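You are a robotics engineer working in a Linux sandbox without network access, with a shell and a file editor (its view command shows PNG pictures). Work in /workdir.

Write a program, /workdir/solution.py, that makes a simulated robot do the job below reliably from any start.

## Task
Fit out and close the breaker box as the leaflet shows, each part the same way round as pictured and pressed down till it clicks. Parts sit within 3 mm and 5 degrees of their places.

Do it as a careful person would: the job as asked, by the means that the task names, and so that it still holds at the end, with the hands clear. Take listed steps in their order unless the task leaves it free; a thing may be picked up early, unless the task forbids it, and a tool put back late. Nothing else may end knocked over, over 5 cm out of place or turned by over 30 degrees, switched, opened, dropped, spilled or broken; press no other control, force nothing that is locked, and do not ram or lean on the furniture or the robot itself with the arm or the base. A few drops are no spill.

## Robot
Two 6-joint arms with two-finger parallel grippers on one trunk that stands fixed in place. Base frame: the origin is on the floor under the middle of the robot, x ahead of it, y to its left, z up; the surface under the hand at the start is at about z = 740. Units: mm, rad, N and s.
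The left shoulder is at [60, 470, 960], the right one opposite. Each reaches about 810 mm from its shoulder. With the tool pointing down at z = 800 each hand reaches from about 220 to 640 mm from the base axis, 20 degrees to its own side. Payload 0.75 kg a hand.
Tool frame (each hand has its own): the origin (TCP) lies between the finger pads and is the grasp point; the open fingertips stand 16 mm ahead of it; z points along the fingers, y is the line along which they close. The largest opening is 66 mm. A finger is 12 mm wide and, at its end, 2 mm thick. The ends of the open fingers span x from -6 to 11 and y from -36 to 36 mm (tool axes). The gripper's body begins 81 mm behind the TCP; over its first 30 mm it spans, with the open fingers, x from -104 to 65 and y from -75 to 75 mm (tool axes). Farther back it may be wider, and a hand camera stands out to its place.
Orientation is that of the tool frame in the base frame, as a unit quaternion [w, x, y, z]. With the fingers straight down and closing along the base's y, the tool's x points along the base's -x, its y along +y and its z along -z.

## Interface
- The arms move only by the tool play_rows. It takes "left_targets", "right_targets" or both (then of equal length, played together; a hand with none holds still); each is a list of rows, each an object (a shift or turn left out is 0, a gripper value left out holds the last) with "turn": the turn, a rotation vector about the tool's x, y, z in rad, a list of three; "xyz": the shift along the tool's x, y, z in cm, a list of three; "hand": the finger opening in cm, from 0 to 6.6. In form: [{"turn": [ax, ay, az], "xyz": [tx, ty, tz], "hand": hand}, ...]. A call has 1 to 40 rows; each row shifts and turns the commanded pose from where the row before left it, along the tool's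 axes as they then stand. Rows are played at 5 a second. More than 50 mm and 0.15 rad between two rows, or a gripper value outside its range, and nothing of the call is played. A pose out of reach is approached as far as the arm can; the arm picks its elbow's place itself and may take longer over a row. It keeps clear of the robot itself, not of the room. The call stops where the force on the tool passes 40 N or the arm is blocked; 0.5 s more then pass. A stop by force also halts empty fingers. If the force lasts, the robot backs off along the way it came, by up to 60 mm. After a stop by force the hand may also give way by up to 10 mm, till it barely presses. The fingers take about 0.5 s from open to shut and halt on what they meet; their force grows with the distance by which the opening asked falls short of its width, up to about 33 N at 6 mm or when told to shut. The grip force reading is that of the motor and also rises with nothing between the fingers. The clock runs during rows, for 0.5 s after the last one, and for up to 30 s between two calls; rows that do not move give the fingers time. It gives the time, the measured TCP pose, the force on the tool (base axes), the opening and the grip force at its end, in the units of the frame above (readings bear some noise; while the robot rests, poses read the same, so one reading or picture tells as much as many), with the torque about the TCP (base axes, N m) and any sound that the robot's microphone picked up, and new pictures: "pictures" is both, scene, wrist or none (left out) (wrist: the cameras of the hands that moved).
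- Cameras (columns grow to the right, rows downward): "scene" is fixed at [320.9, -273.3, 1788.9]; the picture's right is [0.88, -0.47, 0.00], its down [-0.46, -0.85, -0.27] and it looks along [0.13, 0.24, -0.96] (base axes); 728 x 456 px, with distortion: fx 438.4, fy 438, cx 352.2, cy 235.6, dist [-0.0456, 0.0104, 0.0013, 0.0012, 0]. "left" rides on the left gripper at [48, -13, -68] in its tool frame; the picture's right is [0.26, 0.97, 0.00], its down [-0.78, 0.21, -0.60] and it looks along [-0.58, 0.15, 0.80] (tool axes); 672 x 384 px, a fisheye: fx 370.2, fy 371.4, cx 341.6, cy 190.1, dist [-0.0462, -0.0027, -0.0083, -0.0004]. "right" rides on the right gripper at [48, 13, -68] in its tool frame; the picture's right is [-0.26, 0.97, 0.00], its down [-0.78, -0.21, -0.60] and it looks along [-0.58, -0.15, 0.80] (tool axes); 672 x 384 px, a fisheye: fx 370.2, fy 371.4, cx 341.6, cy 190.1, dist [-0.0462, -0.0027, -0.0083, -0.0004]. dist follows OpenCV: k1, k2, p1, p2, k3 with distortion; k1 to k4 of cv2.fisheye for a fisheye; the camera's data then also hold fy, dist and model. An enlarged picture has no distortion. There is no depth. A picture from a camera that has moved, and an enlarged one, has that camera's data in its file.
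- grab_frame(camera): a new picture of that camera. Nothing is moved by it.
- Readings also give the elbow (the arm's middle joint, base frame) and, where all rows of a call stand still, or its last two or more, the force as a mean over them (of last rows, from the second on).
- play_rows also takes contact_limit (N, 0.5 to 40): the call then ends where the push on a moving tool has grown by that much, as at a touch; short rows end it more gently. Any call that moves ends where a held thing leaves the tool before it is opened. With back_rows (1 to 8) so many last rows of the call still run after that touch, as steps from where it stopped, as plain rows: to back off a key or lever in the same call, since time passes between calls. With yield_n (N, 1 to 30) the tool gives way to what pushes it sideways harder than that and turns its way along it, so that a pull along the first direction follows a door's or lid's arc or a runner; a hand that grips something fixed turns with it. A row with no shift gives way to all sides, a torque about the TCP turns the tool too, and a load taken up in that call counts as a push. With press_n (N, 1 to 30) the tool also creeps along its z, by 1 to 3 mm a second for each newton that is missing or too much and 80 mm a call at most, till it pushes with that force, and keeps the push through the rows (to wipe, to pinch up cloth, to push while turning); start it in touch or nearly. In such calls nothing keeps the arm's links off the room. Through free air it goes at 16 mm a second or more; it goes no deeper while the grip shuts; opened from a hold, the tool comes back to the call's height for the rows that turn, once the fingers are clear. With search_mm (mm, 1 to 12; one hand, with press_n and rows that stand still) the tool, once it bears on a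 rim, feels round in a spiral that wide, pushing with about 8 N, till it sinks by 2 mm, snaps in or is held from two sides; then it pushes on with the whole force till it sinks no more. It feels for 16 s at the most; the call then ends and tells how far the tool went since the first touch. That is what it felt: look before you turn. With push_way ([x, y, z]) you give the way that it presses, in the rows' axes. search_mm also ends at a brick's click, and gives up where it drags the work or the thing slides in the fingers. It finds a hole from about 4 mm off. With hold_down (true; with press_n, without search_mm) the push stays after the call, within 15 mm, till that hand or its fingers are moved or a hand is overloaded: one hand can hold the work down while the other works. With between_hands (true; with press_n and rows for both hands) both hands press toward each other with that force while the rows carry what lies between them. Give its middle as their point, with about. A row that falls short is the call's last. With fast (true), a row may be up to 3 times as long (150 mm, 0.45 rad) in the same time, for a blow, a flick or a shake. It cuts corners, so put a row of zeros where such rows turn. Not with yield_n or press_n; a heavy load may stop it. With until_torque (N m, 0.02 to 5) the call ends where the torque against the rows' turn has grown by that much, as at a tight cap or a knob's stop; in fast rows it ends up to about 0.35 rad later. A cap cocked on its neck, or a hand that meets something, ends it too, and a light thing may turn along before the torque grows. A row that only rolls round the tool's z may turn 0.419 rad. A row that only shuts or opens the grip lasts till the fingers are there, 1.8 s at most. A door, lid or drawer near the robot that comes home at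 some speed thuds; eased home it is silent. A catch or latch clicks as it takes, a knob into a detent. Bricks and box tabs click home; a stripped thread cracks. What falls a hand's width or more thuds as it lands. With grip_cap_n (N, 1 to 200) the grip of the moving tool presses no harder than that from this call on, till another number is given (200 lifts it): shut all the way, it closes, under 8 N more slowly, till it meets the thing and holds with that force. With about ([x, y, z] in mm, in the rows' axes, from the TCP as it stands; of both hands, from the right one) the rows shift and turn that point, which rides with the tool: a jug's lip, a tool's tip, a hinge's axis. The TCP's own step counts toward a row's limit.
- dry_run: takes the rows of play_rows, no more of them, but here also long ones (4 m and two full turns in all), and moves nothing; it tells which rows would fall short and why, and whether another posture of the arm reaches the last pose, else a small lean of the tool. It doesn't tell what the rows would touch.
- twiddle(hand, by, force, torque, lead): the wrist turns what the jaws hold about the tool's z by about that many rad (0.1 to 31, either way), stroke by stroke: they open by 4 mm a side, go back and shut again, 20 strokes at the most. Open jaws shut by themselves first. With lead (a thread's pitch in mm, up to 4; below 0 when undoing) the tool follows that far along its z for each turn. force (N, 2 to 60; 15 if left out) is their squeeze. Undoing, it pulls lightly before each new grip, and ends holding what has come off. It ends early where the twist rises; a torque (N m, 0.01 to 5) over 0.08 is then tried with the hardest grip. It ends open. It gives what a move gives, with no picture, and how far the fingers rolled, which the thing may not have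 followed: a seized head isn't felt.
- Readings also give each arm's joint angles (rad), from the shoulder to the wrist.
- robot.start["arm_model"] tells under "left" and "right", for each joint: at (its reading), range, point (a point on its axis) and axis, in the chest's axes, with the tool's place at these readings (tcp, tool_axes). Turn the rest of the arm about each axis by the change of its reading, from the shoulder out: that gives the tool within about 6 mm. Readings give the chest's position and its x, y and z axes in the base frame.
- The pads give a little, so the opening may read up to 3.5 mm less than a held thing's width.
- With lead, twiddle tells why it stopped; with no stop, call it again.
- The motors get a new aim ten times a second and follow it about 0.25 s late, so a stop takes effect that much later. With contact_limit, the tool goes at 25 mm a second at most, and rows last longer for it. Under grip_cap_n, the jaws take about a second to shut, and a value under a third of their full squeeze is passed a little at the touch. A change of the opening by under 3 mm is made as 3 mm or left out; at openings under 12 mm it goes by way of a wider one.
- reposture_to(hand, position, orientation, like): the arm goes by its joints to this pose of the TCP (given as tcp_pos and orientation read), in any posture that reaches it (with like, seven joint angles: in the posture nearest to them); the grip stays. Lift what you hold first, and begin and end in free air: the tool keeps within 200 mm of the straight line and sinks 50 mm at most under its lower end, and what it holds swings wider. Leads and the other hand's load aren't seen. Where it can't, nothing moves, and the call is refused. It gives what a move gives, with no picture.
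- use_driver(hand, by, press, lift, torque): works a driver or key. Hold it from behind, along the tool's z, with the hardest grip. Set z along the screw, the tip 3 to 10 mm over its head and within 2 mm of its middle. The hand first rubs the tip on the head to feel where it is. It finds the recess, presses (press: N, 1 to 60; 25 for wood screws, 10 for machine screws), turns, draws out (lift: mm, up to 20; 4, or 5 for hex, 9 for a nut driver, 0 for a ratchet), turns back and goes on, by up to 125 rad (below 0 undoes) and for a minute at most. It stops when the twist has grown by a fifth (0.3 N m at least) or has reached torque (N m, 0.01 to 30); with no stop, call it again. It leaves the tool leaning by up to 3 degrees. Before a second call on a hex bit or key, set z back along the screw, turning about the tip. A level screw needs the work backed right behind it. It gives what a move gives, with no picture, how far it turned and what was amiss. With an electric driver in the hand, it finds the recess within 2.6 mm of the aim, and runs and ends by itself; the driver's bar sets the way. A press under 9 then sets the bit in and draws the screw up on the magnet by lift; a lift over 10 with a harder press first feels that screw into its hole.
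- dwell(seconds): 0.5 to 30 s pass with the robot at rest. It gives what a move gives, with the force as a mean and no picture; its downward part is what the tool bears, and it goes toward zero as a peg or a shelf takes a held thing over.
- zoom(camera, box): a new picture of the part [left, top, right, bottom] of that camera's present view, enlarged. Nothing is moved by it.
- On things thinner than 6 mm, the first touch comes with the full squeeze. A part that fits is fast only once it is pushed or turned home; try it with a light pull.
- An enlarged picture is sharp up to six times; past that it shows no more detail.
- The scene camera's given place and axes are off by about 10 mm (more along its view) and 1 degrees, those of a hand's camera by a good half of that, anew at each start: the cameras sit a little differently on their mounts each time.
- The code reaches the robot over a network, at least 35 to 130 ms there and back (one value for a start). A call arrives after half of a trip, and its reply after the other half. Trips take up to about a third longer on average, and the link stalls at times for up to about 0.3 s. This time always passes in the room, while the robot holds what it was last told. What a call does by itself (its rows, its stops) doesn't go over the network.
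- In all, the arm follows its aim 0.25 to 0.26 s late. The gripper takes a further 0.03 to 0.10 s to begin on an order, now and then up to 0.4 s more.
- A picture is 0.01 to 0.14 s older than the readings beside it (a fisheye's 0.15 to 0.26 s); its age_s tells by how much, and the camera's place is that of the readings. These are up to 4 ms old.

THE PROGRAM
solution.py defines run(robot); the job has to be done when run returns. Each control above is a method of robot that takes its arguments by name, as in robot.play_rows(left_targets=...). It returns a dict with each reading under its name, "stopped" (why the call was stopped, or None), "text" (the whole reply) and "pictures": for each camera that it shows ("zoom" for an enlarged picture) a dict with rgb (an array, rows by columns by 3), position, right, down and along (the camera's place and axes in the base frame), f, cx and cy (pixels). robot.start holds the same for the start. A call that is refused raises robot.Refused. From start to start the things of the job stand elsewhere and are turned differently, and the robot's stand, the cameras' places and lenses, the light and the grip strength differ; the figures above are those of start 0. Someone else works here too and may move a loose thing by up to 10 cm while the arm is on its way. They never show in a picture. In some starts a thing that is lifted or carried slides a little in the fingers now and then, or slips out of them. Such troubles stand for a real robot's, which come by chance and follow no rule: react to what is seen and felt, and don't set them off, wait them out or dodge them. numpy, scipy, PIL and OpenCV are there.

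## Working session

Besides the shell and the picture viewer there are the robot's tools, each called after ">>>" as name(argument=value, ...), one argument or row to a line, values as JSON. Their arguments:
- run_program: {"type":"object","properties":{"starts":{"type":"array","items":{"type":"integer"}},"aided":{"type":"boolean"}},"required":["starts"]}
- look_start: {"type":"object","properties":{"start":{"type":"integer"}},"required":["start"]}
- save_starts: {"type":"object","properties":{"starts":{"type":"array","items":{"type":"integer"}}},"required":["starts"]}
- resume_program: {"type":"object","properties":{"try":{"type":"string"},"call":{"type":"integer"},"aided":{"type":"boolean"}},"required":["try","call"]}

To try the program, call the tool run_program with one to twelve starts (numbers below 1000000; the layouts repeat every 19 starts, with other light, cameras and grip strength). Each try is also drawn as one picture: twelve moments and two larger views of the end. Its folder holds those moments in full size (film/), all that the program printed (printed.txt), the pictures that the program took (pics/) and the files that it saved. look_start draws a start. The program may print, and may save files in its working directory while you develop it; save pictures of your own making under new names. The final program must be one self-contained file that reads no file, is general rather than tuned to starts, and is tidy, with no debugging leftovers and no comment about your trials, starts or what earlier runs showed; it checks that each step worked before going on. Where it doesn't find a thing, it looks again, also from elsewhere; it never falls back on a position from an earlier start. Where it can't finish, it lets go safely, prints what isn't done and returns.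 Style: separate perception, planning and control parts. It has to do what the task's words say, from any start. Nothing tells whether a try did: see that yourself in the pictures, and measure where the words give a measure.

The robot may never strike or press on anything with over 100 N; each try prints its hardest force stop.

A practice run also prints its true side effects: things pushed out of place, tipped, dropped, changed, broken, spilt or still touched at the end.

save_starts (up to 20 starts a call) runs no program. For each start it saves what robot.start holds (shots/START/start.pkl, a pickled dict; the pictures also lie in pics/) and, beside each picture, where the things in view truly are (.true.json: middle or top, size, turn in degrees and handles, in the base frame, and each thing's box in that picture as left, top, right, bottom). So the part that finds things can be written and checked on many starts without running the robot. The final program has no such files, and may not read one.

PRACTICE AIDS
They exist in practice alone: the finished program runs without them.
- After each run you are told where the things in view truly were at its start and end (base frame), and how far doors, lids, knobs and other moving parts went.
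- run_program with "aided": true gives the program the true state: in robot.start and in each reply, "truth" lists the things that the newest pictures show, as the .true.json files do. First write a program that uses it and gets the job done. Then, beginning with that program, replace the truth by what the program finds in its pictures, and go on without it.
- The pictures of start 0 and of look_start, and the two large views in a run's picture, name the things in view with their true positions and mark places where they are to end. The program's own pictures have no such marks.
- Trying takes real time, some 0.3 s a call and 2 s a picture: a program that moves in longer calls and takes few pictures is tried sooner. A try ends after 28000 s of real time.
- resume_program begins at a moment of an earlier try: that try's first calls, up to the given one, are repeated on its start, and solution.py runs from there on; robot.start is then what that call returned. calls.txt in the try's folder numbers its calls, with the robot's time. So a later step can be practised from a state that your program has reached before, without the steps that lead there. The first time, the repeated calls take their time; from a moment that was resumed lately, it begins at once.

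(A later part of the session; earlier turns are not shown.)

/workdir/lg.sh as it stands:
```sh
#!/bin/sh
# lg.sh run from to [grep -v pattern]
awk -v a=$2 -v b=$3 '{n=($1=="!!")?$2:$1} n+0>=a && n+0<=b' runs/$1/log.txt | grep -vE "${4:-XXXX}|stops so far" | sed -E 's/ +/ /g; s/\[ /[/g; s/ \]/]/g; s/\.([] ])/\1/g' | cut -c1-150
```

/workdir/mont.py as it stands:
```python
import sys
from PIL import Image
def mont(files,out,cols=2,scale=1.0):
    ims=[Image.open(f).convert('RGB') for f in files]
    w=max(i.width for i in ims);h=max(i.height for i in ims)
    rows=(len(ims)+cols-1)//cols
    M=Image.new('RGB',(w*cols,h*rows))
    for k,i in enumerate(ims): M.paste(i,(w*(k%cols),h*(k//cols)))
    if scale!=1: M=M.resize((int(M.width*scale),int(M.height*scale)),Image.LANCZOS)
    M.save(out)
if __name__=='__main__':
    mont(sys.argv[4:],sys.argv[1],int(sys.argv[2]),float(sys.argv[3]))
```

>>> run_program(
  starts=[49,51,52,53,55,56,64,63,66,58],
  aided=true,
)

```text
start 49: the program ran to its end; ended at 1765 s after 1162 calls; force stops 6, the hardest at 40 N; side effects: dist cover is still touched; picture: runs/023_start49/film.png
truly, at the start (base frame, mm): neutral bar middle [480.0, -185.0, 763.0], turned -90.0 degrees; earth bar middle [472.0, -238.0, 754.0], turned -177.0 degrees; cable entry middle [401.0, -36.0, 755.0], turned -86.0 degrees; cable entry middle [409.0, -153.0, 755.0], turned 166.0 degrees; red-lever main switch middle [615.0, 365.0, 783.0], turned -90.0 degrees; blue-lever safety switch middle [701.0, 363.0, 766.0], turned -6.0 degrees; orange-lever breaker middle [475.0, 300.0, 783.0], turned -90.0 degrees; black-lever breaker middle [475.0, 400.0, 783.0], turned -90.0 degrees; black-lever breaker middle [475.0, 250.0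, 783.0], turned -90.0 degrees; green-lever breaker middle [475.0, 350.0, 783.0], turned -90.0 degrees; green-lever breaker middle [475.0, 200.0, 783.0], turned -90.0 degrees; comb busbar middle [428.0, 20.0, 763.0], turned -90.0 degrees; front cover middle [610.0, -260.0, 778.0], turned -90.0 degrees; blanking plate middle [418.0, -305.0, 754.0], turned -90.0 degrees; blanking plate middle [440.0, -372.0, 754.0], turned -9.0 degrees; breaker box board middle [540.0, 20.0, 748.0], turned -90.0 degrees
truly, at the end (base frame, mm): neutral bar middle [605.0, 69.0, 767.0], turned -89.0 degrees; earth bar middle [606.0, -27.0, 767.0], turned 90.0 degrees; cable entry middle [472.0, -42.0, 769.0], turned -89.0 degrees; cable entry middle [470.0, 78.0, 769.0], turned 91.0 degrees; red-lever main switch middle [547.0, 101.0, 792.0], turned -88.0 degrees; blue-lever safety switch middle [548.0, 65.0, 792.0], turned -89.0 degrees; orange-lever breaker middle [548.0, 38.0, 792.0], turned -89.0 degrees; black-lever breaker middle [549.0, 2.0, 792.0], turned -89.0 degrees; black-lever breaker middle [548.0, 20.0, 792.0], turned -89.0 degrees; green-lever breaker middle [549.0, -34.0, 792.0], turned -89.0 degrees; green-lever breaker middle [549.0, -16.0, 792.0], turned -89.0 degrees; comb busbar middle [513.0, 10.0, 803.0], turned -89.0 degrees; front cover middle [549.0, 20.0, 805.0], turned -89.0 degrees; blanking plate middle [418.0, -305.0, 754.0], turned -90.0 degrees; blanking plate middle [440.0, -372.0, 754.0], turned -9.0 degrees; breaker box base middle [548.0, 20.0, 770.0], turned -89.0 degrees
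truly, parts that move: brown carton left bottom flap turns from 90 (shut) to 0 (open) degrees: 0 at the start, 0 to 0 on the way, 0 at the end
Setback: the cable entry does not click
Setback: the left arm was stopped: stopped in row 2 (left hand): the force on the tool passed its limit at 40 N (the readings are from after the stop); the commanded pose is now the measured one
Setback: the left arm was stopped: stopped in row 3 (left hand): the force on the tool passed its limit at 40 N (the readings are from after the stop); the commanded pose is now the measured one
Setback: the left arm was stopped: stopped in row 3 (left hand): the force on the tool passed its limit at 40 N (the readings are from after the stop); the commanded pose is now the measured one
Setback: the left arm was stopped: stopped in row 4 (left hand): the force on the tool passed its limit at 40 N (the readings are from after the stop); the commanded pose is now the measured one
Setback: the left arm was stopped: stopped in row 4 (left hand): the force on the tool passed its limit at 40 N (the readings are from after the stop); the commanded pose is now the measured one
Setback: the left arm was stopped: stopped in row 4 (left hand): the force on the tool passed its limit at 40 N (the readings are from after the stop); the commanded pose is now the measured one
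Giving up: too many setbacks.  Not done: blanking plate, blanking plate

start 51: the program ran to its end; ended at 1615 s after 1085 calls; force stops 0; side effects: none; picture: runs/023_start51/film.png
truly, at the start (base frame, mm): neutral bar middle [430.0, -135.0, 763.0], turned -90.0 degrees; earth bar middle [427.0, -201.0, 754.0], turned -173.0 degrees; cable entry middle [368.0, -115.0, 757.0], turned -90.0 degrees; cable entry middle [310.0, -255.0, 747.0], turned 110.0 degrees; red-lever main switch middle [663.0, 376.0, 764.0], turned 0.0 degrees; blue-lever safety switch middle [676.0, 190.0, 762.0], turned 6.0 degrees; orange-lever breaker middle [425.0, 350.0, 783.0], turned -90.0 degrees; black-lever breaker middle [425.0, 450.0, 783.0], turned -90.0 degrees; black-lever breaker middle [425.0, 300.0, 783.0], turned -90.0 degrees; green-lever breaker middle [425.0, 400.0, 783.0], turned -90.0 degrees; green-lever breaker middle [425.0, 250.0, 783.0], turned -90.0 degrees; comb busbar middle [322.0, -129.0, 747.0], turned -89.0 degrees; front cover middle [560.0, -210.0, 778.0], turned -90.0 degrees; blanking plate middle [368.0, -255.0, 754.0], turned -90.0 degrees; blanking plate middle [368.0, -305.0, 754.0], turned -90.0 degrees; breaker box board middle [490.0, 70.0, 748.0], turned -90.0 degrees
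truly, at the end (base frame, mm): neutral bar middle [604.0, 117.0, 766.0], turned -90.0 degrees; earth bar middle [604.0, 21.0, 766.0], turned 90.0 degrees; cable entry middle [469.0, 129.0, 763.0], turned -90.0 degrees; cable entry middle [469.0, 9.0, 763.0], turned -90.0 degrees; red-lever main switch middle [546.0, 150.0, 790.0], turned -90.0 degrees; blue-lever safety switch middle [546.0, 114.0, 790.0], turned -90.0 degrees; orange-lever breaker middle [546.0, 87.0, 790.0], turned -90.0 degrees; black-lever breaker middle [546.0, 51.0, 790.0], turned -90.0 degrees; black-lever breaker middle [546.0, 69.0, 790.0], turned -90.0 degrees; green-lever breaker middle [546.0, 33.0, 790.0], turned -90.0 degrees; green-lever breaker middle [546.0, 15.0, 790.0], turned -90.0 degrees; comb busbar middle [510.0, 60.0, 799.0], turned -90.0 degrees; front cover middle [546.0, 69.0, 802.0], turned -90.0 degrees; blanking plate middle [546.0, -3.0, 820.0], turned 90.0 degrees; blanking plate middle [546.0, -21.0, 820.0], turned 90.0 degrees; brown carton left bottom flap middle [383.0, -825.0, 748.0], turned to 0.0 degrees (shut 90.0, open 0.0)
truly, parts that move: brown carton left bottom flap turns from 90 (shut) to 0 (open) degrees: 0 at the start, 0 to 0 on the way, 0 at the end
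Setback: the cable entry does not click
The breaker box is fitted out and closed.

start 52: the program ran to its end; ended at 1676 s after 1197 calls; force stops 1, the hardest at 40 N; side effects: none; picture: runs/023_start52/film.png
truly, at the start (base frame, mm): neutral bar middle [380.0, -235.0, 763.0], turned -90.0 degrees; earth bar middle [328.0, -182.0, 754.0], turned -9.0 degrees; cable entry middle [282.0, -81.0, 755.0], turned -51.0 degrees; cable entry middle [318.0, -280.0, 757.0], turned -90.0 degrees; red-lever main switch middle [578.0, 316.0, 766.0], turned 21.0 degrees; blue-lever safety switch middle [588.0, 162.0, 766.0], turned 7.0 degrees; orange-lever breaker middle [375.0, 250.0, 783.0], turned -90.0 degrees; black-lever breaker middle [375.0, 350.0, 783.0], turned -90.0 degrees; black-lever breaker middle [375.0, 200.0, 783.0], turned -90.0 degrees; green-lever breaker middle [375.0, 300.0, 783.0], turned -90.0 degrees; green-lever breaker middle [375.0, 150.0, 783.0], turned -90.0 degrees; comb busbar middle [328.0, -30.0, 763.0], turned -90.0 degrees; front cover middle [510.0, -310.0, 778.0], turned -90.0 degrees; blanking plate middle [318.0, -355.0, 754.0], turned -90.0 degrees; blanking plate middle [343.0, -425.0, 754.0], turned 134.0 degrees; breaker box board middle [440.0, -30.0, 748.0], turned -90.0 degrees
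truly, at the end (base frame, mm): neutral bar middle [552.0, 19.0, 766.0], turned -90.0 degrees; earth bar middle [552.0, -77.0, 766.0], turned 91.0 degrees; cable entry middle [418.0, -90.0, 763.0], turned -90.0 degrees; cable entry middle [417.0, 30.0, 763.0], turned 90.0 degrees; red-lever main switch middle [494.0, 52.0, 789.0], turned -90.0 degrees; blue-lever safety switch middle [494.0, 16.0, 789.0], turned -90.0 degrees; orange-lever breaker middle [494.0, -11.0, 790.0], turned -90.0 degrees; black-lever breaker middle [494.0, -47.0, 790.0], turned -90.0 degrees; black-lever breaker middle [494.0, -29.0, 789.0], turned -91.0 degrees; green-lever breaker middle [494.0, -83.0, 790.0], turned -90.0 degrees; green-lever breaker middle [494.0, -65.0, 790.0], turned -90.0 degrees; comb busbar middle [458.0, -39.0, 799.0], turned -90.0 degrees; front cover middle [494.0, -29.0, 802.0], turned -90.0 degrees; blanking plate middle [494.0, -119.0, 820.0], turned 90.0 degrees; blanking plate middle [494.0, -101.0, 820.0], turned 91.0 degrees; blue work t-shirt middle [473.0, 563.0, 788.0], its own corners (two of the hem, then the upper outer ends) [[464.0, 657.0, 747.0], [492.0, 553.0, 746.0], [343.0, 643.0, 756.0], [532.0, 632.0, 745.0]], the middle of its top edge [440.0, 452.0, 748.0], 12% lying open
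Setback: the fingers did not take hold as planned
Setback: the cable entry does not click
Setback: the orange breaker does not click
The breaker box is fitted out and closed.

start 53: the program ran to its end; ended at 1574 s after 992 calls; force stops 0; side effects: none; picture: runs/023_start53/film.png
truly, at the start (base frame, mm): neutral bar middle [430.0, -185.0, 763.0], turned -90.0 degrees; earth bar middle [394.0, -244.0, 754.0], turned 7.0 degrees; cable entry middle [368.0, -165.0, 757.0], turned -90.0 degrees; cable entry middle [319.0, -247.0, 752.0], turned 39.0 degrees; red-lever main switch middle [658.0, 354.0, 764.0], turned 0.0 degrees; blue-lever safety switch middle [565.0, 235.0, 783.0], turned -90.0 degrees; orange-lever breaker middle [425.0, 300.0, 783.0], turned -90.0 degrees; black-lever breaker middle [425.0, 400.0, 783.0], turned -90.0 degrees; black-lever breaker middle [425.0, 250.0, 783.0], turned -90.0 degrees; green-lever breaker middle [425.0, 350.0, 783.0], turned -90.0 degrees; green-lever breaker middle [425.0, 200.0, 783.0], turned -90.0 degrees; comb busbar middle [378.0, 20.0, 763.0], turned -90.0 degrees; front cover middle [560.0, -260.0, 778.0], turned -90.0 degrees; blanking plate middle [368.0, -305.0, 754.0], turned -90.0 degrees; blanking plate middle [319.0, -402.0, 746.0], turned 8.0 degrees; breaker box board middle [490.0, 20.0, 748.0], turned -90.0 degrees
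truly, at the end (base frame, mm): neutral bar middle [605.0, 67.0, 766.0], turned -90.0 degrees; earth bar middle [605.0, -29.0, 766.0], turned 89.0 degrees; cable entry middle [471.0, 79.0, 763.0], turned -90.0 degrees; cable entry middle [471.0, -41.0, 763.0], turned -90.0 degrees; red-lever main switch middle [547.0, 100.0, 790.0], turned -90.0 degrees; blue-lever safety switch middle [547.0, 64.0, 790.0], turned -89.0 degrees; orange-lever breaker middle [547.0, 37.0, 790.0], turned -90.0 degrees; black-lever breaker middle [547.0, 1.0, 790.0], turned -90.0 degrees; black-lever breaker middle [547.0, 19.0, 790.0], turned -90.0 degrees; green-lever breaker middle [547.0, -35.0, 790.0], turned -90.0 degrees; green-lever breaker middle [547.0, -17.0, 790.0], turned -90.0 degrees; comb busbar middle [512.0, 10.0, 799.0], turned -90.0 degrees; front cover middle [547.0, 19.0, 802.0], turned -90.0 degrees; blanking plate middle [547.0, -71.0, 820.0], turned -90.0 degrees; blanking plate middle [547.0, -53.0, 820.0], turned -89.0 degrees; brown carton left bottom flap middle [383.0, -875.0, 748.0], turned to 0.0 degrees (shut 90.0, open 0.0)
truly, parts that move: brown carton left bottom flap turns from 90 (shut) to 0 (open) degrees: 0 at the start, 0 to 0 on the way, 0 at the end
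Setback: the cable entry is not where it was
Setback: the green breaker does not click
The breaker box is fitted out and closed.

start 55: the program ran to its end; ended at 379 s after 250 calls; force stops 0; side effects: none; picture: runs/023_start55/film.png
truly, at the start (base frame, mm): neutral bar middle [369.0, -163.0, 750.0], turned -83.0 degrees; earth bar middle [480.0, -230.0, 763.0], turned -90.0 degrees; cable entry middle [365.0, -98.0, 751.0], turned -163.0 degrees; cable entry middle [418.0, -180.0, 757.0], turned -90.0 degrees; red-lever main switch middle [669.0, 374.0, 766.0], turned 50.0 degrees; blue-lever safety switch middle [722.0, 274.0, 763.0], turned 0.0 degrees; orange-lever breaker middle [475.0, 350.0, 783.0], turned -90.0 degrees; black-lever breaker middle [475.0, 450.0, 783.0], turned -90.0 degrees; black-lever breaker middle [475.0, 300.0, 783.0], turned -90.0 degrees; green-lever breaker middle [475.0, 400.0, 783.0], turned -90.0 degrees; green-lever breaker middle [475.0, 250.0, 783.0], turned -90.0 degrees; comb busbar middle [428.0, 70.0, 763.0], turned -90.0 degrees; front cover middle [610.0, -210.0, 778.0], turned -90.0 degrees; blanking plate middle [418.0, -255.0, 754.0], turned -90.0 degrees; blanking plate middle [424.0, -349.0, 750.0], turned 85.0 degrees; breaker box board middle [540.0, 70.0, 748.0], turned -90.0 degrees
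truly, at the end (base frame, mm): neutral bar middle [369.0, -163.0, 750.0], turned -84.0 degrees; earth bar middle [480.0, -230.0, 763.0], turned -90.0 degrees; cable entry middle [365.0, -98.0, 751.0], turned -164.0 degrees; cable entry middle [518.0, 131.0, 763.0], turned -90.0 degrees; red-lever main switch middle [669.0, 374.0, 766.0], turned 50.0 degrees; blue-lever safety switch middle [722.0, 274.0, 763.0], turned 0.0 degrees; orange-lever breaker middle [475.0, 350.0, 783.0], turned -90.0 degrees; black-lever breaker middle [475.0, 450.0, 783.0], turned -90.0 degrees; black-lever breaker middle [475.0, 300.0, 783.0], turned -90.0 degrees; green-lever breaker middle [475.0, 400.0, 783.0], turned -90.0 degrees; green-lever breaker middle [475.0, 250.0, 783.0], turned -90.0 degrees; comb busbar middle [428.0, 70.0, 763.0], turned -90.0 degrees; front cover middle [610.0, -210.0, 778.0], turned -90.0 degrees; blanking plate middle [418.0, -255.0, 754.0], turned -90.0 degrees; blanking plate middle [424.0, -349.0, 750.0], turned 85.0 degrees; red tape gun middle [554.0, -631.0, 769.0], turned 10.0 degrees
truly, parts that move: brown carton left bottom flap turns from 90 (shut) to 0 (open) degrees: 0 at the start, 0 to 0 on the way, 0 at the end
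Setback: the cable entry is not where it was
Setback: the cable entry is not where it was
Setback: the fingers did not take hold as planned
Setback: the fingers did not take hold as planned
Setback: the cable entry is not where it was
Setback: the cable entry is not where it was
Giving up: too many setbacks.  Not done: cable entry, neutral bar, earth bar, main switch, safety switch, orange breaker, black breaker, black breaker, green breaker, green breaker, busbar, cover, blanking plate, blanking plate

start 56: the program ran to its end; ended at 1959 s after 1371 calls; force stops 0; side effects: none; picture: runs/023_start56/film.png
truly, at the start (base frame, mm): neutral bar middle [430.0, -185.0, 763.0], turned -90.0 degrees; earth bar middle [430.0, -280.0, 763.0], turned -90.0 degrees; cable entry middle [379.0, -141.0, 755.0], turned 128.0 degrees; cable entry middle [316.0, -141.0, 752.0], turned -36.0 degrees; red-lever main switch middle [588.0, 307.0, 766.0], turned -94.0 degrees; blue-lever safety switch middle [565.0, 235.0, 783.0], turned -90.0 degrees; orange-lever breaker middle [425.0, 300.0, 783.0], turned -90.0 degrees; black-lever breaker middle [425.0, 400.0, 783.0], turned -90.0 degrees; black-lever breaker middle [425.0, 250.0, 783.0], turned -90.0 degrees; green-lever breaker middle [425.0, 350.0, 783.0], turned -90.0 degrees; green-lever breaker middle [425.0, 200.0, 783.0], turned -90.0 degrees; comb busbar middle [378.0, 20.0, 763.0], turned -90.0 degrees; front cover middle [560.0, -260.0, 778.0], turned -90.0 degrees; blanking plate middle [368.0, -305.0, 754.0], turned -90.0 degrees; blanking plate middle [396.0, -392.0, 754.0], turned 20.0 degrees; breaker box board middle [490.0, 20.0, 748.0], turned -90.0 degrees
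truly, at the end (base frame, mm): neutral bar middle [602.0, 68.0, 766.0], turned -90.0 degrees; earth bar middle [602.0, -28.0, 766.0], turned -90.0 degrees; cable entry middle [467.0, -40.0, 763.0], turned 90.0 degrees; cable entry middle [468.0, 80.0, 763.0], turned 90.0 degrees; red-lever main switch middle [544.0, 101.0, 790.0], turned -90.0 degrees; blue-lever safety switch middle [544.0, 65.0, 790.0], turned -90.0 degrees; orange-lever breaker middle [544.0, 39.0, 790.0], turned -90.0 degrees; black-lever breaker middle [544.0, 2.0, 790.0], turned -91.0 degrees; black-lever breaker middle [544.0, 20.0, 789.0], turned -91.0 degrees; green-lever breaker middle [544.0, -16.0, 789.0], turned -91.0 degrees; green-lever breaker middle [544.0, -34.0, 790.0], turned -91.0 degrees; comb busbar middle [509.0, 11.0, 799.0], turned -90.0 degrees; front cover middle [544.0, 20.0, 802.0], turned -90.0 degrees; blanking plate middle [584.0, -178.0, 754.0], turned -126.0 degrees; blanking plate middle [544.0, -52.0, 820.0], turned 89.0 degrees; laundry tub middle [500.0, 605.0, 775.0], turned -180.0 degrees
truly, parts that move: brown carton left bottom flap turns from 90 (shut) to 0 (open) degrees: 0 at the start, 0 to 0 on the way, 0 at the end
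Setback: the cable entry does not click
Setback: the cable entry does not click
Setback: the fingers were held up
Setback: the blanking plate has turned in the fingers
Setback: the blanking plate is not where it was
Setback: the blanking plate is not where it was
Setback: the blanking plate is not where it was
Setback: the blanking plate is not where it was
Setback: the blanking plate is not where it was
Setback: the blanking plate is not where it was
Giving up: too many setbacks.  Not done: blanking plate

start 64: the program ran to its end; ended at 1081 s after 747 calls; force stops 0; side effects: none; picture: runs/023_start64/film.png
truly, at the start (base frame, mm): neutral bar middle [380.0, -285.0, 763.0], turned -90.0 degrees; earth bar middle [380.0, -380.0, 763.0], turned -90.0 degrees; cable entry middle [318.0, -265.0, 757.0], turned -90.0 degrees; cable entry middle [318.0, -330.0, 757.0], turned -90.0 degrees; red-lever main switch middle [542.0, 244.0, 786.0], turned -32.0 degrees; blue-lever safety switch middle [583.0, 130.0, 766.0], turned 35.0 degrees; orange-lever breaker middle [375.0, 200.0, 783.0], turned -90.0 degrees; black-lever breaker middle [375.0, 300.0, 783.0], turned -90.0 degrees; black-lever breaker middle [375.0, 150.0, 783.0], turned -90.0 degrees; green-lever breaker middle [375.0, 250.0, 783.0], turned -90.0 degrees; green-lever breaker middle [375.0, 100.0, 783.0], turned -90.0 degrees; comb busbar middle [329.0, -80.0, 763.0], turned -90.0 degrees; front cover middle [510.0, -360.0, 778.0], turned -90.0 degrees; blanking plate middle [318.0, -405.0, 754.0], turned -90.0 degrees; blanking plate middle [342.0, -496.0, 752.0], turned -61.0 degrees; breaker box board middle [440.0, -80.0, 748.0], turned -90.0 degrees
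truly, at the end (base frame, mm): neutral bar middle [554.0, -31.0, 766.0], turned -91.0 degrees; earth bar middle [553.0, -127.0, 766.0], turned 90.0 degrees; cable entry middle [419.0, -19.0, 763.0], turned 90.0 degrees; cable entry middle [419.0, -139.0, 763.0], turned -90.0 degrees; red-lever main switch middle [496.0, 2.0, 790.0], turned -90.0 degrees; blue-lever safety switch middle [496.0, -34.0, 789.0], turned -90.0 degrees; orange-lever breaker middle [496.0, -61.0, 789.0], turned -91.0 degrees; black-lever breaker middle [496.0, -97.0, 790.0], turned -91.0 degrees; black-lever breaker middle [496.0, -79.0, 790.0], turned -91.0 degrees; green-lever breaker middle [495.0, -133.0, 790.0], turned -91.0 degrees; green-lever breaker middle [495.0, -115.0, 790.0], turned -90.0 degrees; comb busbar middle [460.0, -88.0, 799.0], turned -90.0 degrees; front cover middle [496.0, -79.0, 802.0], turned -90.0 degrees; blanking plate middle [495.0, -151.0, 820.0], turned 90.0 degrees; blanking plate middle [495.0, -169.0, 820.0], turned 91.0 degrees; red tape gun middle [454.0, -781.0, 769.0], turned 10.0 degrees
The breaker box is fitted out and closed.

start 63: the program ran to its end; ended at 1079 s after 770 calls; force stops 0; side effects: none; picture: runs/023_start63/film.png
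truly, at the start (base frame, mm): neutral bar middle [380.0, -135.0, 763.0], turned -90.0 degrees; earth bar middle [380.0, -230.0, 763.0], turned -90.0 degrees; cable entry middle [318.0, -115.0, 757.0], turned -90.0 degrees; cable entry middle [318.0, -180.0, 757.0], turned -90.0 degrees; red-lever main switch middle [515.0, 415.0, 783.0], turned -90.0 degrees; blue-lever safety switch middle [578.0, 324.0, 766.0], turned -8.0 degrees; orange-lever breaker middle [375.0, 350.0, 783.0], turned -90.0 degrees; black-lever breaker middle [375.0, 450.0, 783.0], turned -90.0 degrees; black-lever breaker middle [375.0, 300.0, 783.0], turned -90.0 degrees; green-lever breaker middle [375.0, 400.0, 783.0], turned -90.0 degrees; green-lever breaker middle [375.0, 250.0, 783.0], turned -90.0 degrees; comb busbar middle [328.0, 70.0, 763.0], turned -90.0 degrees; front cover middle [510.0, -210.0, 778.0], turned -90.0 degrees; blanking plate middle [318.0, -255.0, 754.0], turned -90.0 degrees; blanking plate middle [306.0, -337.0, 754.0], turned -123.0 degrees; breaker box board middle [440.0, 70.0, 748.0], turned -90.0 degrees
truly, at the end (base frame, mm): neutral bar middle [552.0, 119.0, 766.0], turned -90.0 degrees; earth bar middle [553.0, 23.0, 766.0], turned -89.0 degrees; cable entry middle [418.0, 130.0, 763.0], turned -90.0 degrees; cable entry middle [418.0, 10.0, 763.0], turned 91.0 degrees; red-lever main switch middle [494.0, 152.0, 790.0], turned -90.0 degrees; blue-lever safety switch middle [494.0, 116.0, 790.0], turned -89.0 degrees; orange-lever breaker middle [495.0, 89.0, 790.0], turned -90.0 degrees; black-lever breaker middle [495.0, 71.0, 790.0], turned -90.0 degrees; black-lever breaker middle [495.0, 53.0, 790.0], turned -90.0 degrees; green-lever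 breaker middle [495.0, 35.0, 790.0], turned -90.0 degrees; green-lever breaker middle [495.0, 17.0, 790.0], turned -90.0 degrees; comb busbar middle [459.0, 61.0, 799.0], turned -90.0 degrees; front cover middle [495.0, 71.0, 802.0], turned -90.0 degrees; blanking plate middle [495.0, -19.0, 820.0], turned -90.0 degrees; blanking plate middle [495.0, -1.0, 820.0], turned 90.0 degrees; brown carton left bottom flap middle [333.0, -825.0, 748.0], turned to 0.0 degrees (shut 90.0, open 0.0)
truly, parts that move: brown carton left bottom flap turns from 90 (shut) to 0 (open) degrees: 0 at the start, 0 to 0 on the way, 0 at the end
The breaker box is fitted out and closed.

start 66: the program ran to its end; ended at 1885 s after 1297 calls; force stops 0; side effects: none; picture: runs/023_start66/film.png
truly, at the start (base frame, mm): neutral bar middle [466.0, -137.0, 754.0], turned -16.0 degrees; earth bar middle [480.0, -280.0, 763.0], turned -90.0 degrees; cable entry middle [367.0, -78.0, 747.0], turned 84.0 degrees; cable entry middle [410.0, -253.0, 755.0], turned 151.0 degrees; red-lever main switch middle [689.0, 369.0, 766.0], turned -9.0 degrees; blue-lever safety switch middle [683.0, 236.0, 766.0], turned -12.0 degrees; orange-lever breaker middle [475.0, 300.0, 783.0], turned -90.0 degrees; black-lever breaker middle [475.0, 400.0, 783.0], turned -90.0 degrees; black-lever breaker middle [475.0, 250.0, 783.0], turned -90.0 degrees; green-lever breaker middle [475.0, 350.0, 783.0], turned -90.0 degrees; green-lever breaker middle [475.0, 200.0, 783.0], turned -90.0 degrees; comb busbar middle [428.0, 20.0, 763.0], turned -90.0 degrees; front cover middle [668.0, -272.0, 778.0], turned -95.0 degrees; blanking plate middle [418.0, -305.0, 754.0],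 turned -90.0 degrees; blanking plate middle [407.0, -401.0, 751.0], turned -147.0 degrees; breaker box board middle [540.0, 20.0, 748.0], turned -90.0 degrees
truly, at the end (base frame, mm): neutral bar middle [579.0, 68.0, 767.0], turned 89.0 degrees; earth bar middle [577.0, -28.0, 767.0], turned -91.0 degrees; cable entry middle [443.0, -37.0, 770.0], turned -91.0 degrees; cable entry middle [445.0, 83.0, 770.0], turned 89.0 degrees; red-lever main switch middle [523.0, 103.0, 793.0], turned -91.0 degrees; blue-lever safety switch middle [523.0, 67.0, 793.0], turned -91.0 degrees; orange-lever breaker middle [522.0, 40.0, 793.0], turned -91.0 degrees; black-lever breaker middle [521.0, 4.0, 793.0], turned -91.0 degrees; black-lever breaker middle [522.0, 22.0, 793.0], turned -91.0 degrees; green-lever breaker middle [521.0, -32.0, 793.0], turned -91.0 degrees; green-lever breaker middle [521.0, -14.0, 793.0], turned -91.0 degrees; comb busbar middle [428.0, 20.0, 763.0], turned -90.0 degrees; front cover middle [668.0, -272.0, 778.0], turned -95.0 degrees; blanking plate middle [418.0, -305.0, 754.0], turned -90.0 degrees; blanking plate middle [470.0, -435.0, 746.0], turned -134.0 degrees; brown carton left bottom flap middle [433.0, -875.0, 748.0], turned to 0.0 degrees (shut 90.0, open 0.0)
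truly, parts that move: brown carton left bottom flap turns from 90 (shut) to 0 (open) degrees: 0 at the start, 0 to 0 on the way, 0 at the end
Setback: the cable entry does not click
Setback: the cable entry does not click
Setback: there is no hold on the busbar
Setback: there is no hold on the busbar
Setback: there is no hold on the busbar
Setback: there is no hold on the busbar
Setback: there is no hold on the busbar
Setback: there is no hold on the busbar
Giving up: too many setbacks.  Not done: busbar, cover, blanking plate, blanking plate

start 58: the program ran to its end; ended at 1810 s after 1202 calls; force stops 1, the hardest at 41 N; side effects: none; picture: runs/023_start58/film.png
truly, at the start (base frame, mm): neutral bar middle [480.0, -185.0, 763.0], turned -90.0 degrees; earth bar middle [480.0, -280.0, 763.0], turned -90.0 degrees; cable entry middle [418.0, -165.0, 757.0], turned -90.0 degrees; cable entry middle [375.0, -41.0, 753.0], turned -163.0 degrees; red-lever main switch middle [615.0, 365.0, 783.0], turned -90.0 degrees; blue-lever safety switch middle [667.0, 286.0, 766.0], turned 29.0 degrees; orange-lever breaker middle [475.0, 300.0, 783.0], turned -90.0 degrees; black-lever breaker middle [475.0, 400.0, 783.0], turned -90.0 degrees; black-lever breaker middle [475.0, 250.0, 783.0], turned -90.0 degrees; green-lever breaker middle [475.0, 350.0, 783.0], turned -90.0 degrees; green-lever breaker middle [475.0, 200.0, 783.0], turned -90.0 degrees; comb busbar middle [428.0, 20.0, 763.0], turned -90.0 degrees; front cover middle [610.0, -260.0, 778.0], turned -90.0 degrees; blanking plate middle [367.0, -291.0, 746.0], turned 173.0 degrees; blanking plate middle [401.0, -365.0, 754.0], turned 41.0 degrees; breaker box board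 middle [540.0, 20.0, 748.0], turned -90.0 degrees
truly, at the end (base frame, mm): neutral bar middle [654.0, 67.0, 766.0], turned -90.0 degrees; earth bar middle [654.0, -29.0, 766.0], turned -90.0 degrees; cable entry middle [520.0, 79.0, 763.0], turned -90.0 degrees; cable entry middle [520.0, -41.0, 763.0], turned 91.0 degrees; red-lever main switch middle [596.0, 100.0, 790.0], turned -90.0 degrees; blue-lever safety switch middle [596.0, 64.0, 790.0], turned -90.0 degrees; orange-lever breaker middle [596.0, 37.0, 790.0], turned -90.0 degrees; black-lever breaker middle [596.0, 1.0, 790.0], turned -90.0 degrees; black-lever breaker middle [596.0, 19.0, 790.0], turned -90.0 degrees; green-lever breaker middle [596.0, -35.0, 790.0], turned -90.0 degrees; green-lever breaker middle [596.0, -17.0, 790.0], turned -90.0 degrees; comb busbar middle [561.0, 10.0, 799.0], turned -90.0 degrees; front cover middle [596.0, 19.0, 802.0], turned -90.0 degrees; blanking plate middle [596.0, -71.0, 820.0], turned -90.0 degrees; blanking plate middle [596.0, -53.0, 820.0], turned -90.0 degrees; brown carton left bottom flap middle [433.0, -875.0, 748.0], turned to 0.0 degrees (shut 90.0, open 0.0)
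truly, parts that move: brown carton left bottom flap turns from 90 (shut) to 0 (open) degrees: 0 at the start, 0 to 0 on the way, 0 at the end
Setback: the cable entry does not click
Setback: the green breaker does not click
The breaker box is fitted out and closed.
```

```bash
cd /workdir; grep -E "=====|SETBACK" runs/023_start49/log.txt | cut -c1-100 | tail -12; ./lg.sh 023_start49 1085 1150 "  held|  fit"
```

```text
698 ===== t=1044 real=1070 cpu=69 mem=268 black breaker
761 ===== t=1142 real=1169 cpu=75 mem=268 green breaker
826 ===== t=1264 real=1286 cpu=81 mem=268 green breaker
889 ===== t=1385 real=1390 cpu=86 mem=268 busbar
924 ===== t=1443 real=1444 cpu=89 mem=268 cover
975 ===== t=1532 real=1521 cpu=93 mem=268 blanking plate
995 SETBACK the left arm was stopped: stopped in row 2 (left hand): the force on the tool passed its
1031 SETBACK the left arm was stopped: stopped in row 3 (left hand): the force on the tool passed it
1063 SETBACK the left arm was stopped: stopped in row 3 (left hand): the force on the tool passed it
1097 SETBACK the left arm was stopped: stopped in row 4 (left hand): the force on the tool passed it
1128 SETBACK the left arm was stopped: stopped in row 4 (left hand): the force on the tool passed it
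1162 SETBACK the left arm was stopped: stopped in row 4 (left hand): the force on the tool passed it
1086 lower 4.09 [-0.3 0.1 1.9] [-6.2 4.9 3.6]
1087 lower 2.05 [-0.3 0.1 1.9] [-4 3.2 1.9]
1088 lower 0.00 [1.4 -0.9 2] [1.1 -0.3 4.2]
1089 at grasp [0.6 0.1 0.9] [0.8 -1 -0.8]
1090 gripped 8.00 7.30 [-0.7 -0.7 0.9]
1091 haul [0 0 0] [-4.4 0.3 -5.8] [-16.8 9.9 -1.3] 7.60
1092 haul [2.6 -0.2 3.5] [-0.6 -1.1 -2.4] [7.1 -5.9 -11.1] 7.30
1093 haul [3 0.5 5] [-0.6 -1.1 -2.4] [12.4 -9.8 -11] 7.30
1094 haul [3.4 1.1 6.4] [-1.1 -1.3 -2.3] [4.4 -6.3 -14.1] 7.30
1095 haul [4 1.9 7.8] [-0.7 -1.3 -2.2] [16.4 -13.2 -12] 7.30
1096 haul [4.5 2.7 9.1] [-0.2 -0.6 -1.6] [-0.4 -2.2 -15.2] 7.30
 !! 1097 ['stopped in row 4 (left hand): the force on the tool passed its limit at 40 N (the readings are from after the stop); the commanded pose is 
1097 SETBACK the left arm was stopped: stopped in row 4 (left hand): the force on the tool passed its limit at 40 N (the readings are from after the s
1103 travel left [-2.8 -2.9 0.4] reach 371.12
1111 survey v1111 <blankin [-122 -325 6] t5/0 err [0.1 -0.4 -0] dy0> <blankin [-100 -393 6] t4/0 err [0.1 -0.9 -0.1] dy0>
1115 travel left [0 -0.8 -0.7] reach 537.08
1117 glance left 0.35 942 [-0.5 0 0.2] base [-1.1 -0.4 3.8] [0 2.8 0.6]
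1119 lower 1.94 [0.4 0.7 2.9] [-11.8 8.7 2]
1120 lower 0.00 [0 -0.7 -0.7] [-4.4 4.4 3.4]
1120 at grasp [0 -0.7 -0.7] [-4.4 4.4 3.4]
1121 gripped 8.00 7.60 [0.5 -0.8 -1]
1122 haul [0 0 0] [-3.6 -0.5 -5.7] [-16.5 10.9 -0.3] 7.80
1123 haul [2.2 0.3 3.4] [-1.6 -0.5 -3] [2.9 -2.1 -11] 7.60
1124 haul [3.1 0.6 5.2] [-1.4 -0.6 -3] [3.5 -4 -11.9] 7.60
1125 haul [4 1 7] [0.1 -0.8 -2.1] [5 -5.5 -11.9] 7.60
1126 haul [4 1.5 8.3] [-0.2 -1.8 -2.1] [10.1 -9.3 -12.3] 7.60
1127 haul [4.1 2.6 9.5] [-0.2 -1.8 -2.1] [11.2 -8.6 -13.9] 7.60
 !! 1128 ['stopped in row 4 (left hand): the force on the tool passed its limit at 40 N (the readings are from after the stop); the commanded pose is 
1128 SETBACK the left arm was stopped: stopped in row 4 (left hand): the force on the tool passed its limit at 40 N (the readings are from after the s
1134 travel left [-1.9 -0.9 4.4] reach 371.08
1142 survey v1142 <blankin [-122 -325 6] t5/0 err [0.1 -0.4 -0] dy0> <blankin [-100 -393 6] t4/0 err [0.1 -0.9 -0.1] dy0>
1146 travel left [-1.2 -1.7 -0.3] reach 539.25
1148 glance left 0.33 942 [0.4 0.5 -0.4] base [1.4 -0.5 3.8] [0 2.8 -0]
1150 lower 4.20 [-1.2 0.3 1.5] [-9.9 6.1 2.5]
```

```bash
cd /workdir && ./lg.sh 023_start49 975 996 "  held|  fit"; for r in 023_start49 023_start58 023_start51 023_start53 023_start66; do echo $r; grep -E "dragged|=====" runs/$r/log.txt | sed -E 's/t=.*mem=[0-9]+//' | awk '{printf "%s | ", $0} END {print ""}' | sed -E 's/===== +//g; s/ +/ /g' | cut -c1-900; done
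```

```text
975 ===== t=1532 real=1521 cpu=93 mem=268 blanking plate
979 travel left [1.7 1.1 2.8] reach 552.34
981 glance left 0.34 1056 [-0.2 0.2 -0.3] base [-12.9 1.2 4.5] [0.4 2.9 -0.3]
984 lower 4.95 [-0.7 0.2 3.1] [-8.9 7.3 1.8]
985 lower 2.47 [-0.9 0.4 2] [-6.3 4.4 -0.3]
986 lower 0.00 [0.4 -0.2 -2.8] [-7.7 5.9 2.6]
987 at grasp [-0.3 -0.1 -1.2] [3 -3.6 -6.9]
988 gripped 8.00 7.60 [-0.1 -0.3 -0]
989 haul [0 0 0] [-4.5 0.5 -6.5] [-15.8 12.4 0.6] 7.60
990 haul [2.7 -0.3 3.9] [-1.6 -1.5 -5] [-2.9 0.5 -12.2] 7.60
991 haul [3.7 0.6 6.9] [-0.8 -1.3 -4.6] [18 -16.1 -9.8] 7.60
992 haul [4.2 1.4 9.6] [-0.8 -1.3 -4.6] [19.8 -17 -13.4] 7.60
993 haul [4.7 2.2 12.4] [-0.8 -1.3 -4.6] [6.1 -8 -12.9] 7.60
994 haul [5.2 3 15] [0.4 -2.4 -2.6] [13.7 -13.8 -16.1] 7.60
 !! 995 ['stopped in row 2 (left hand): the force on the tool passed its limit at 40 N (the readings are from after the stop); the commanded pose is n
995 SETBACK the left arm was stopped: stopped in row 2 (left hand): the force on the tool passed its limit at 40 N (the readings are from after the st
023_start49
67 cable entry | 302 cable entry | 370 neutral bar | 396 dragged <base [-17. 1. 23.] t3/3 err [-0.1 0.8 -0.2] dy0> v396 | 460 earth bar | 494 main switch | 535 safety switch | 633 orange breaker | 665 black breaker | 698 black breaker | 761 green breaker | 826 green breaker | 889 busbar | 924 cover | 975 blanking plate | 
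023_start58
61 cable entry | 131 cable entry | 363 neutral bar | 389 dragged <base [-17. 1. 23.] t3/3 err [ 0.7 1.7 -0.1] dy0> v389 | 455 earth bar | 514 main switch | 551 safety switch | 656 orange breaker | 692 black breaker | 731 black breaker | 799 green breaker | 917 green breaker | 1012 busbar | 1045 cover | 1103 blanking plate | 1139 blanking plate | 1170 nest | 1199 dragged <base [56. -0. 19.] t0> v1199 | 
023_start51
59 cable entry | 99 cable entry | 347 neutral bar | 409 earth bar | 429 dragged <base [-18. 0. 23.] t3/3 err [ 0.2 0.3 -0.1] dy0> v429 | 464 main switch | 554 safety switch | 614 orange breaker | 648 black breaker | 683 black breaker | 718 green breaker | 752 green breaker | 786 busbar | 894 cover | 948 blanking plate | 1019 blanking plate | 1052 nest | 1082 dragged <base [56. -1. 19.] t0> v1082 | 
023_start53
72 cable entry | 168 cable entry | 236 neutral bar | 258 dragged <base [16. 1. 22.] t2> v258 | 328 earth bar | 364 main switch | 461 safety switch | 498 orange breaker | 537 black breaker | 570 black breaker | 604 green breaker | 719 green breaker | 785 busbar | 822 cover | 877 blanking plate | 916 blanking plate | 951 nest | 989 dragged <base [56. -1. 19.] t0> v989 | 
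023_start66
61 cable entry | 285 cable entry | 517 neutral bar | 544 dragged <base [-17. -1. 23.] t3/3 err [-0.3 0.2 -0.2] dy0> v544 | 608 earth bar | 681 main switch | 772 safety switch | 891 orange breaker | 928 black breaker | 1004 black breaker | 1077 green breaker | 1144 green breaker | 1240 busbar | 
```

```bash
cd /workdir && ls runs/023_start49/film | tail -5; ls runs/023_start49/*.jpg | tail -12 | xargs -n1 basename | xargs; python3 mont.py tmp/m.png 2 1 runs/023_start49/v1148.jpg runs/023_start49/film/$(ls runs/023_start49/film | tail -1)
```

```text
07_843s.png
08_1046s.png
09_1225s.png
10_1519s.png
11_1765s.png
v0880.jpg v0898.jpg v0907.jpg v0912.jpg v0932.jpg v0940.jpg v0946.jpg v1009.jpg v1045.jpg v1077.jpg v1111.jpg v1142.jpgTraceback (most recent call last):
  File "/workdir/mont.py", line 12, in <module>
    mont(sys.argv[4:],sys.argv[1],int(sys.argv[2]),float(sys.argv[3]))
    ~~~~^^^^^^^^^^^^^^^^^^^^^^^^^^^^^^^^^^^^^^^^^^^^^^^^^^^^^^^^^^^^^^
  File "/workdir/mont.py", line 4, in mont
    ims=[Image.open(f).convert('RGB') for f in files]
         ~~~~~~~~~~^^^
    fp = builtins.open(filename, "rb")
FileNotFoundError: [Errno 2] No such file or directory: 'runs/023_start49/v1148.jpg'
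```

View /workdir/tmp/m.png

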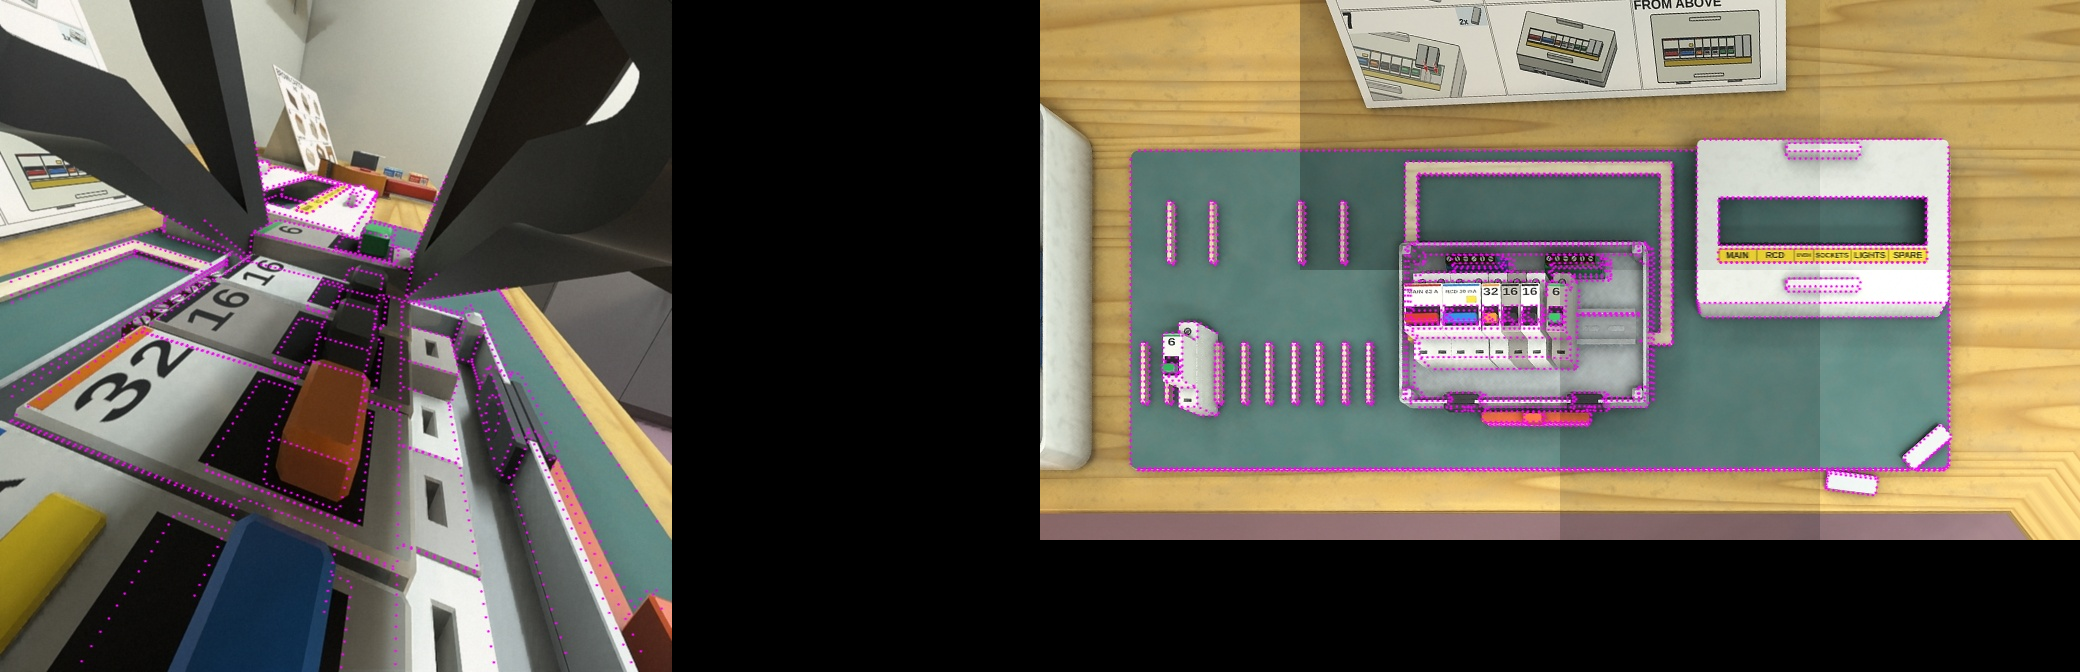

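```bash
cd /workdir && ./lg.sh 023_start58 1170 1200 "  held|  fit|lower|glance"; echo; ./lg.sh 023_start51 1052 1085 "  held|  fit|lower|glance"; echo; ./lg.sh 023_start55 130 250 "lower|glance|held" | head -70
```

```text
1170 ===== t=1749 real=1732 cpu=106 mem=258 nest
1173 travel right [0.4 1.9 1.5] reach 372.46
1176 travel left [-0.2 1.2 -0.9] reach 500.14
1182 at grasp [0.3 0.1 0.2] [-6 3.8 3.3]
1183 gripped 8.00 7.60 [-0.2 0 0.2]
1184 haul [0 0 0] [-4.3 -0.6 -6.4] [-12.6 7.9 -0.2] 7.60
1185 haul [2.6 0.4 3.8] [-3.1 -0.9 -5.2] [7.5 -6.3 -13.7] 7.60
1186 haul [4.4 0.9 7] [-2.4 -1.4 -4.4] [0 -0.7 -14.2] 7.60
1187 haul [5.8 1.7 9.6] [1.5 -2.3 0.6] [-1.3 -0.2 -16.1] 7.60
1188 haul [4.9 3.1 9.2] [1.3 -2.2 -0.6] [14.1 -11.2 -14.7] 7.60
1189 haul [4.2 4.4 9.6] [0.5 -2.6 -0.7] [16.8 -13 -15] 7.60
1190 haul [3.8 6 10] [-1.3 -2.9 5.9] [-23 10.8 -3.3] 7.60
1191 haul [4.6 7.8 6.5] [-0.9 -1 2.2] [-24.2 12 1.5] 7.60
1192 haul [5.2 8.3 5.1] [-1.1 -0.9 1.6] [-22.5 11.3 2.2] 7.60
1193 haul [5.8 8.9 4.2] [-1.7 -0.7 0.3] [-24.2 13.9 4.3] 7.60
1194 haul [5.8 8.9 4.2] [-1.2 -0.8 0.7] [8.3 -5.8 -4.1] 7.60
1199 dragged <base [56 -0 19] t0> v1199

1052 ===== t=1553 real=1529 cpu=90 mem=257 nest
1055 travel right [-0.6 0.1 2.4] reach 371.77
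1058 travel left [-0.8 0.3 0] reach 503.93
1065 at grasp [0.5 -1.1 0.3] [-4 2.2 2]
1066 gripped 8.00 7.40 [-0.7 -1.6 0.2]
1067 haul [0 0 0] [-4.6 0.4 -6] [-11.8 9.5 -3.3] 7.70
1068 haul [2.8 -0.2 3.6] [-2.9 -0.4 -4.8] [-1.4 0.2 -11.8] 7.70
1069 haul [4.5 0 6.5] [-1.4 -1.7 -3.4] [7.6 -8.5 -10.1] 7.70
1070 haul [5.4 1 8.5] [-1.1 -1.6 -2.5] [5 -6.4 -14.2] 7.40
1071 haul [6 2 10] [0 -1.4 -1.1] [0.8 -1.9 -15.1] 7.40
1072 haul [6 2 10] [0.6 -1.9 7.1] [-11.1 7.1 1.4] 7.70
1073 haul [5.7 3.1 6] [-0.8 -1.3 4] [-7.2 2.3 2.5] 7.40
1074 haul [6.1 3.9 3.6] [-2.2 -1.4 0.7] [-7.1 1.7 3.3] 7.40
1075 haul [7.5 4.7 3.2] [-3.1 -0.5 -1.2] [-20.7 11.3 0.1] 7.40
1076 haul [9.3 5 3.9] [-1.1 0 0.4] [-17.5 9.3 1.1] 7.40
1077 haul [9.3 5 3.9] [-0.5 -0.2 1.9] [5 -9 -2.8] 7.40
1082 dragged <base [56 -1 19] t0> v1082
1085 travel left [-0.3 0 1.2] reach 371.40

130 stray? cable entry 39 0.40
133 travel left [-0.3 -1.4 2.6] reach 374.80
135 travel right [-1.1 2.3 -1.2] reach 569.88
137 fit [1 0.9] [0.2 0.8] [0.2 0.8] [0.9 0.9] 0.16
137 fit [0] [0] [0] [0] 0.00
137 absent <cable e [61 -366 51] t64/94 err [236.1 -197.9 48.4]> v137
137 SETBACK the cable entry is not where it was
142 travel right [-0.1 -0.3 2.2] reach 372.94
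151 fit [1] [0.7] [0.7] [0.9] 0.33
151 survey v151 <cover [70 -280 30] t0/0 err [-0 -0 0.2] dy-0> <main sw [129 304 18] t90/90 err [-0 -0.2 -0.2]> <safety [182 204 15] t93/94 err [-0.3 
152 stray? cable entry 39 0.36
154 travel right [0 -0.1 0.3] reach 570.09
156 fit [1 1] [0.2 0.7] [0.2 0.7] [0.8 0.9] 0.15
156 fit [0] [0] [0] [0] 0.00
156 absent <cable e [64 -366 51] t64/94 err [238.7 -197.8 48.3]> v156
156 SETBACK the cable entry is not where it was
161 travel right [0.3 -1.1 2.2] reach 372.94
170 fit [0.9] [0.8] [0.8] [0.9] 0.36
170 survey v170 <cover [70 -280 30] t0/0 err [-0 -0 0.2] dy-0> <main sw [129 304 18] t90/90 err [-0 -0.2 -0.2]> <safety [182 204 15] t93/94 err [-0.3 
171 stray? cable entry 32 0.45
174 travel right [-0.9 -0.4 -1.1] reach 515.71
176 fit [1 1] [0.7 0.7] [0.7 0.7] [0.9 0.9] 0.19
176 fit [1] [0.7] [0.7] [0.9] 0.21
176 lying <cable e [56 -366 54] t33/94 err [230.8 -198.1 50.6]> v176 right 14.00 5.05
181 at grasp [1.1 1 1.3] [-0.9 1.5 3.8]
182 gripped 14.00 0.00 [-0.7 0.1 -1.7]
183 SETBACK the fingers did not take hold as planned
189 travel right [1 -0.1 2.2] reach 372.94
197 stray? cable entry 157 0.21
198 fit [0.9] [0.8] [0.8] [0.9] 0.37
198 survey v198 <cover [70 -280 30] t0/0 err [-0 -0 0.2] dy-0> <main sw [129 304 18] t90/90 err [-0 -0.2 -0.2]> <safety [182 204 15] t93/94 err [-0.3 
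199 stray? cable entry 31 0.35
202 travel right [0 0.2 -0.8] reach 515.31
204 fit [0.9 1] [0.7 0.7] [0.7 0.7] [0.8 0.9] 0.24
204 lying <cable e [65 -369 53] t21/94 err [239.6 -201.2 50.4]> v204 right 14.00 4.35
209 at grasp [1 0.6 1.1] [-3.8 -1.9 3.3]
210 gripped 14.00 0.00 [-0.9 -0.3 -2.8]
211 SETBACK the fingers did not take hold as planned
217 travel right [0.3 -0.6 1.3] reach 372.94
226 fit [0.9] [0.8] [0.8] [0.9] 0.34
226 survey v226 <cover [70 -280 30] t0/0 err [-0 -0 0.2] dy-0> <main sw [129 304 18] t90/90 err [-0 -0.2 -0.2]> <safety [182 204 15] t93/94 err [-0.3 
227 stray? cable entry 31 0.43
229 travel right [-0 0.2 -0.3] reach 578.00
231 fit [1 1] [0.2 0.7] [0.2 0.7] [0.8 0.9] 0.13
231 fit [0] [0] [0] [0] 0.00
231 absent <cable e [64 -367 53] t28/94 err [238.9 -199.3 50.3]> v231
231 SETBACK the cable entry is not where it was
236 travel right [0.2 0.6 2.2] reach 372.63
245 fit [0.9] [0.8] [0.8] [0.9] 0.27
245 survey v245 <cover [70 -280 30] t0/0 err [-0 -0 0.2] dy-0> <main sw [129 304 18] t90/90 err [-0 -0.2 -0.2]> <safety [182 204 15] t93/94 err [-0.3 
246 stray? cable entry 31 0.43
248 travel right [-0 0.9 0.3] reach 580.84
250 fit [1 1] [0.2 0.7] [0.2 0.7] [0.8 0.9] 0.18
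250 fit [1] [0.2] [0.2] [0.9] 0.13
250 absent <cable e [65 -367 53] t26/94 err [239.7 -199.1 50.4]> v250
250 SETBACK the cable entry is not where it was
```

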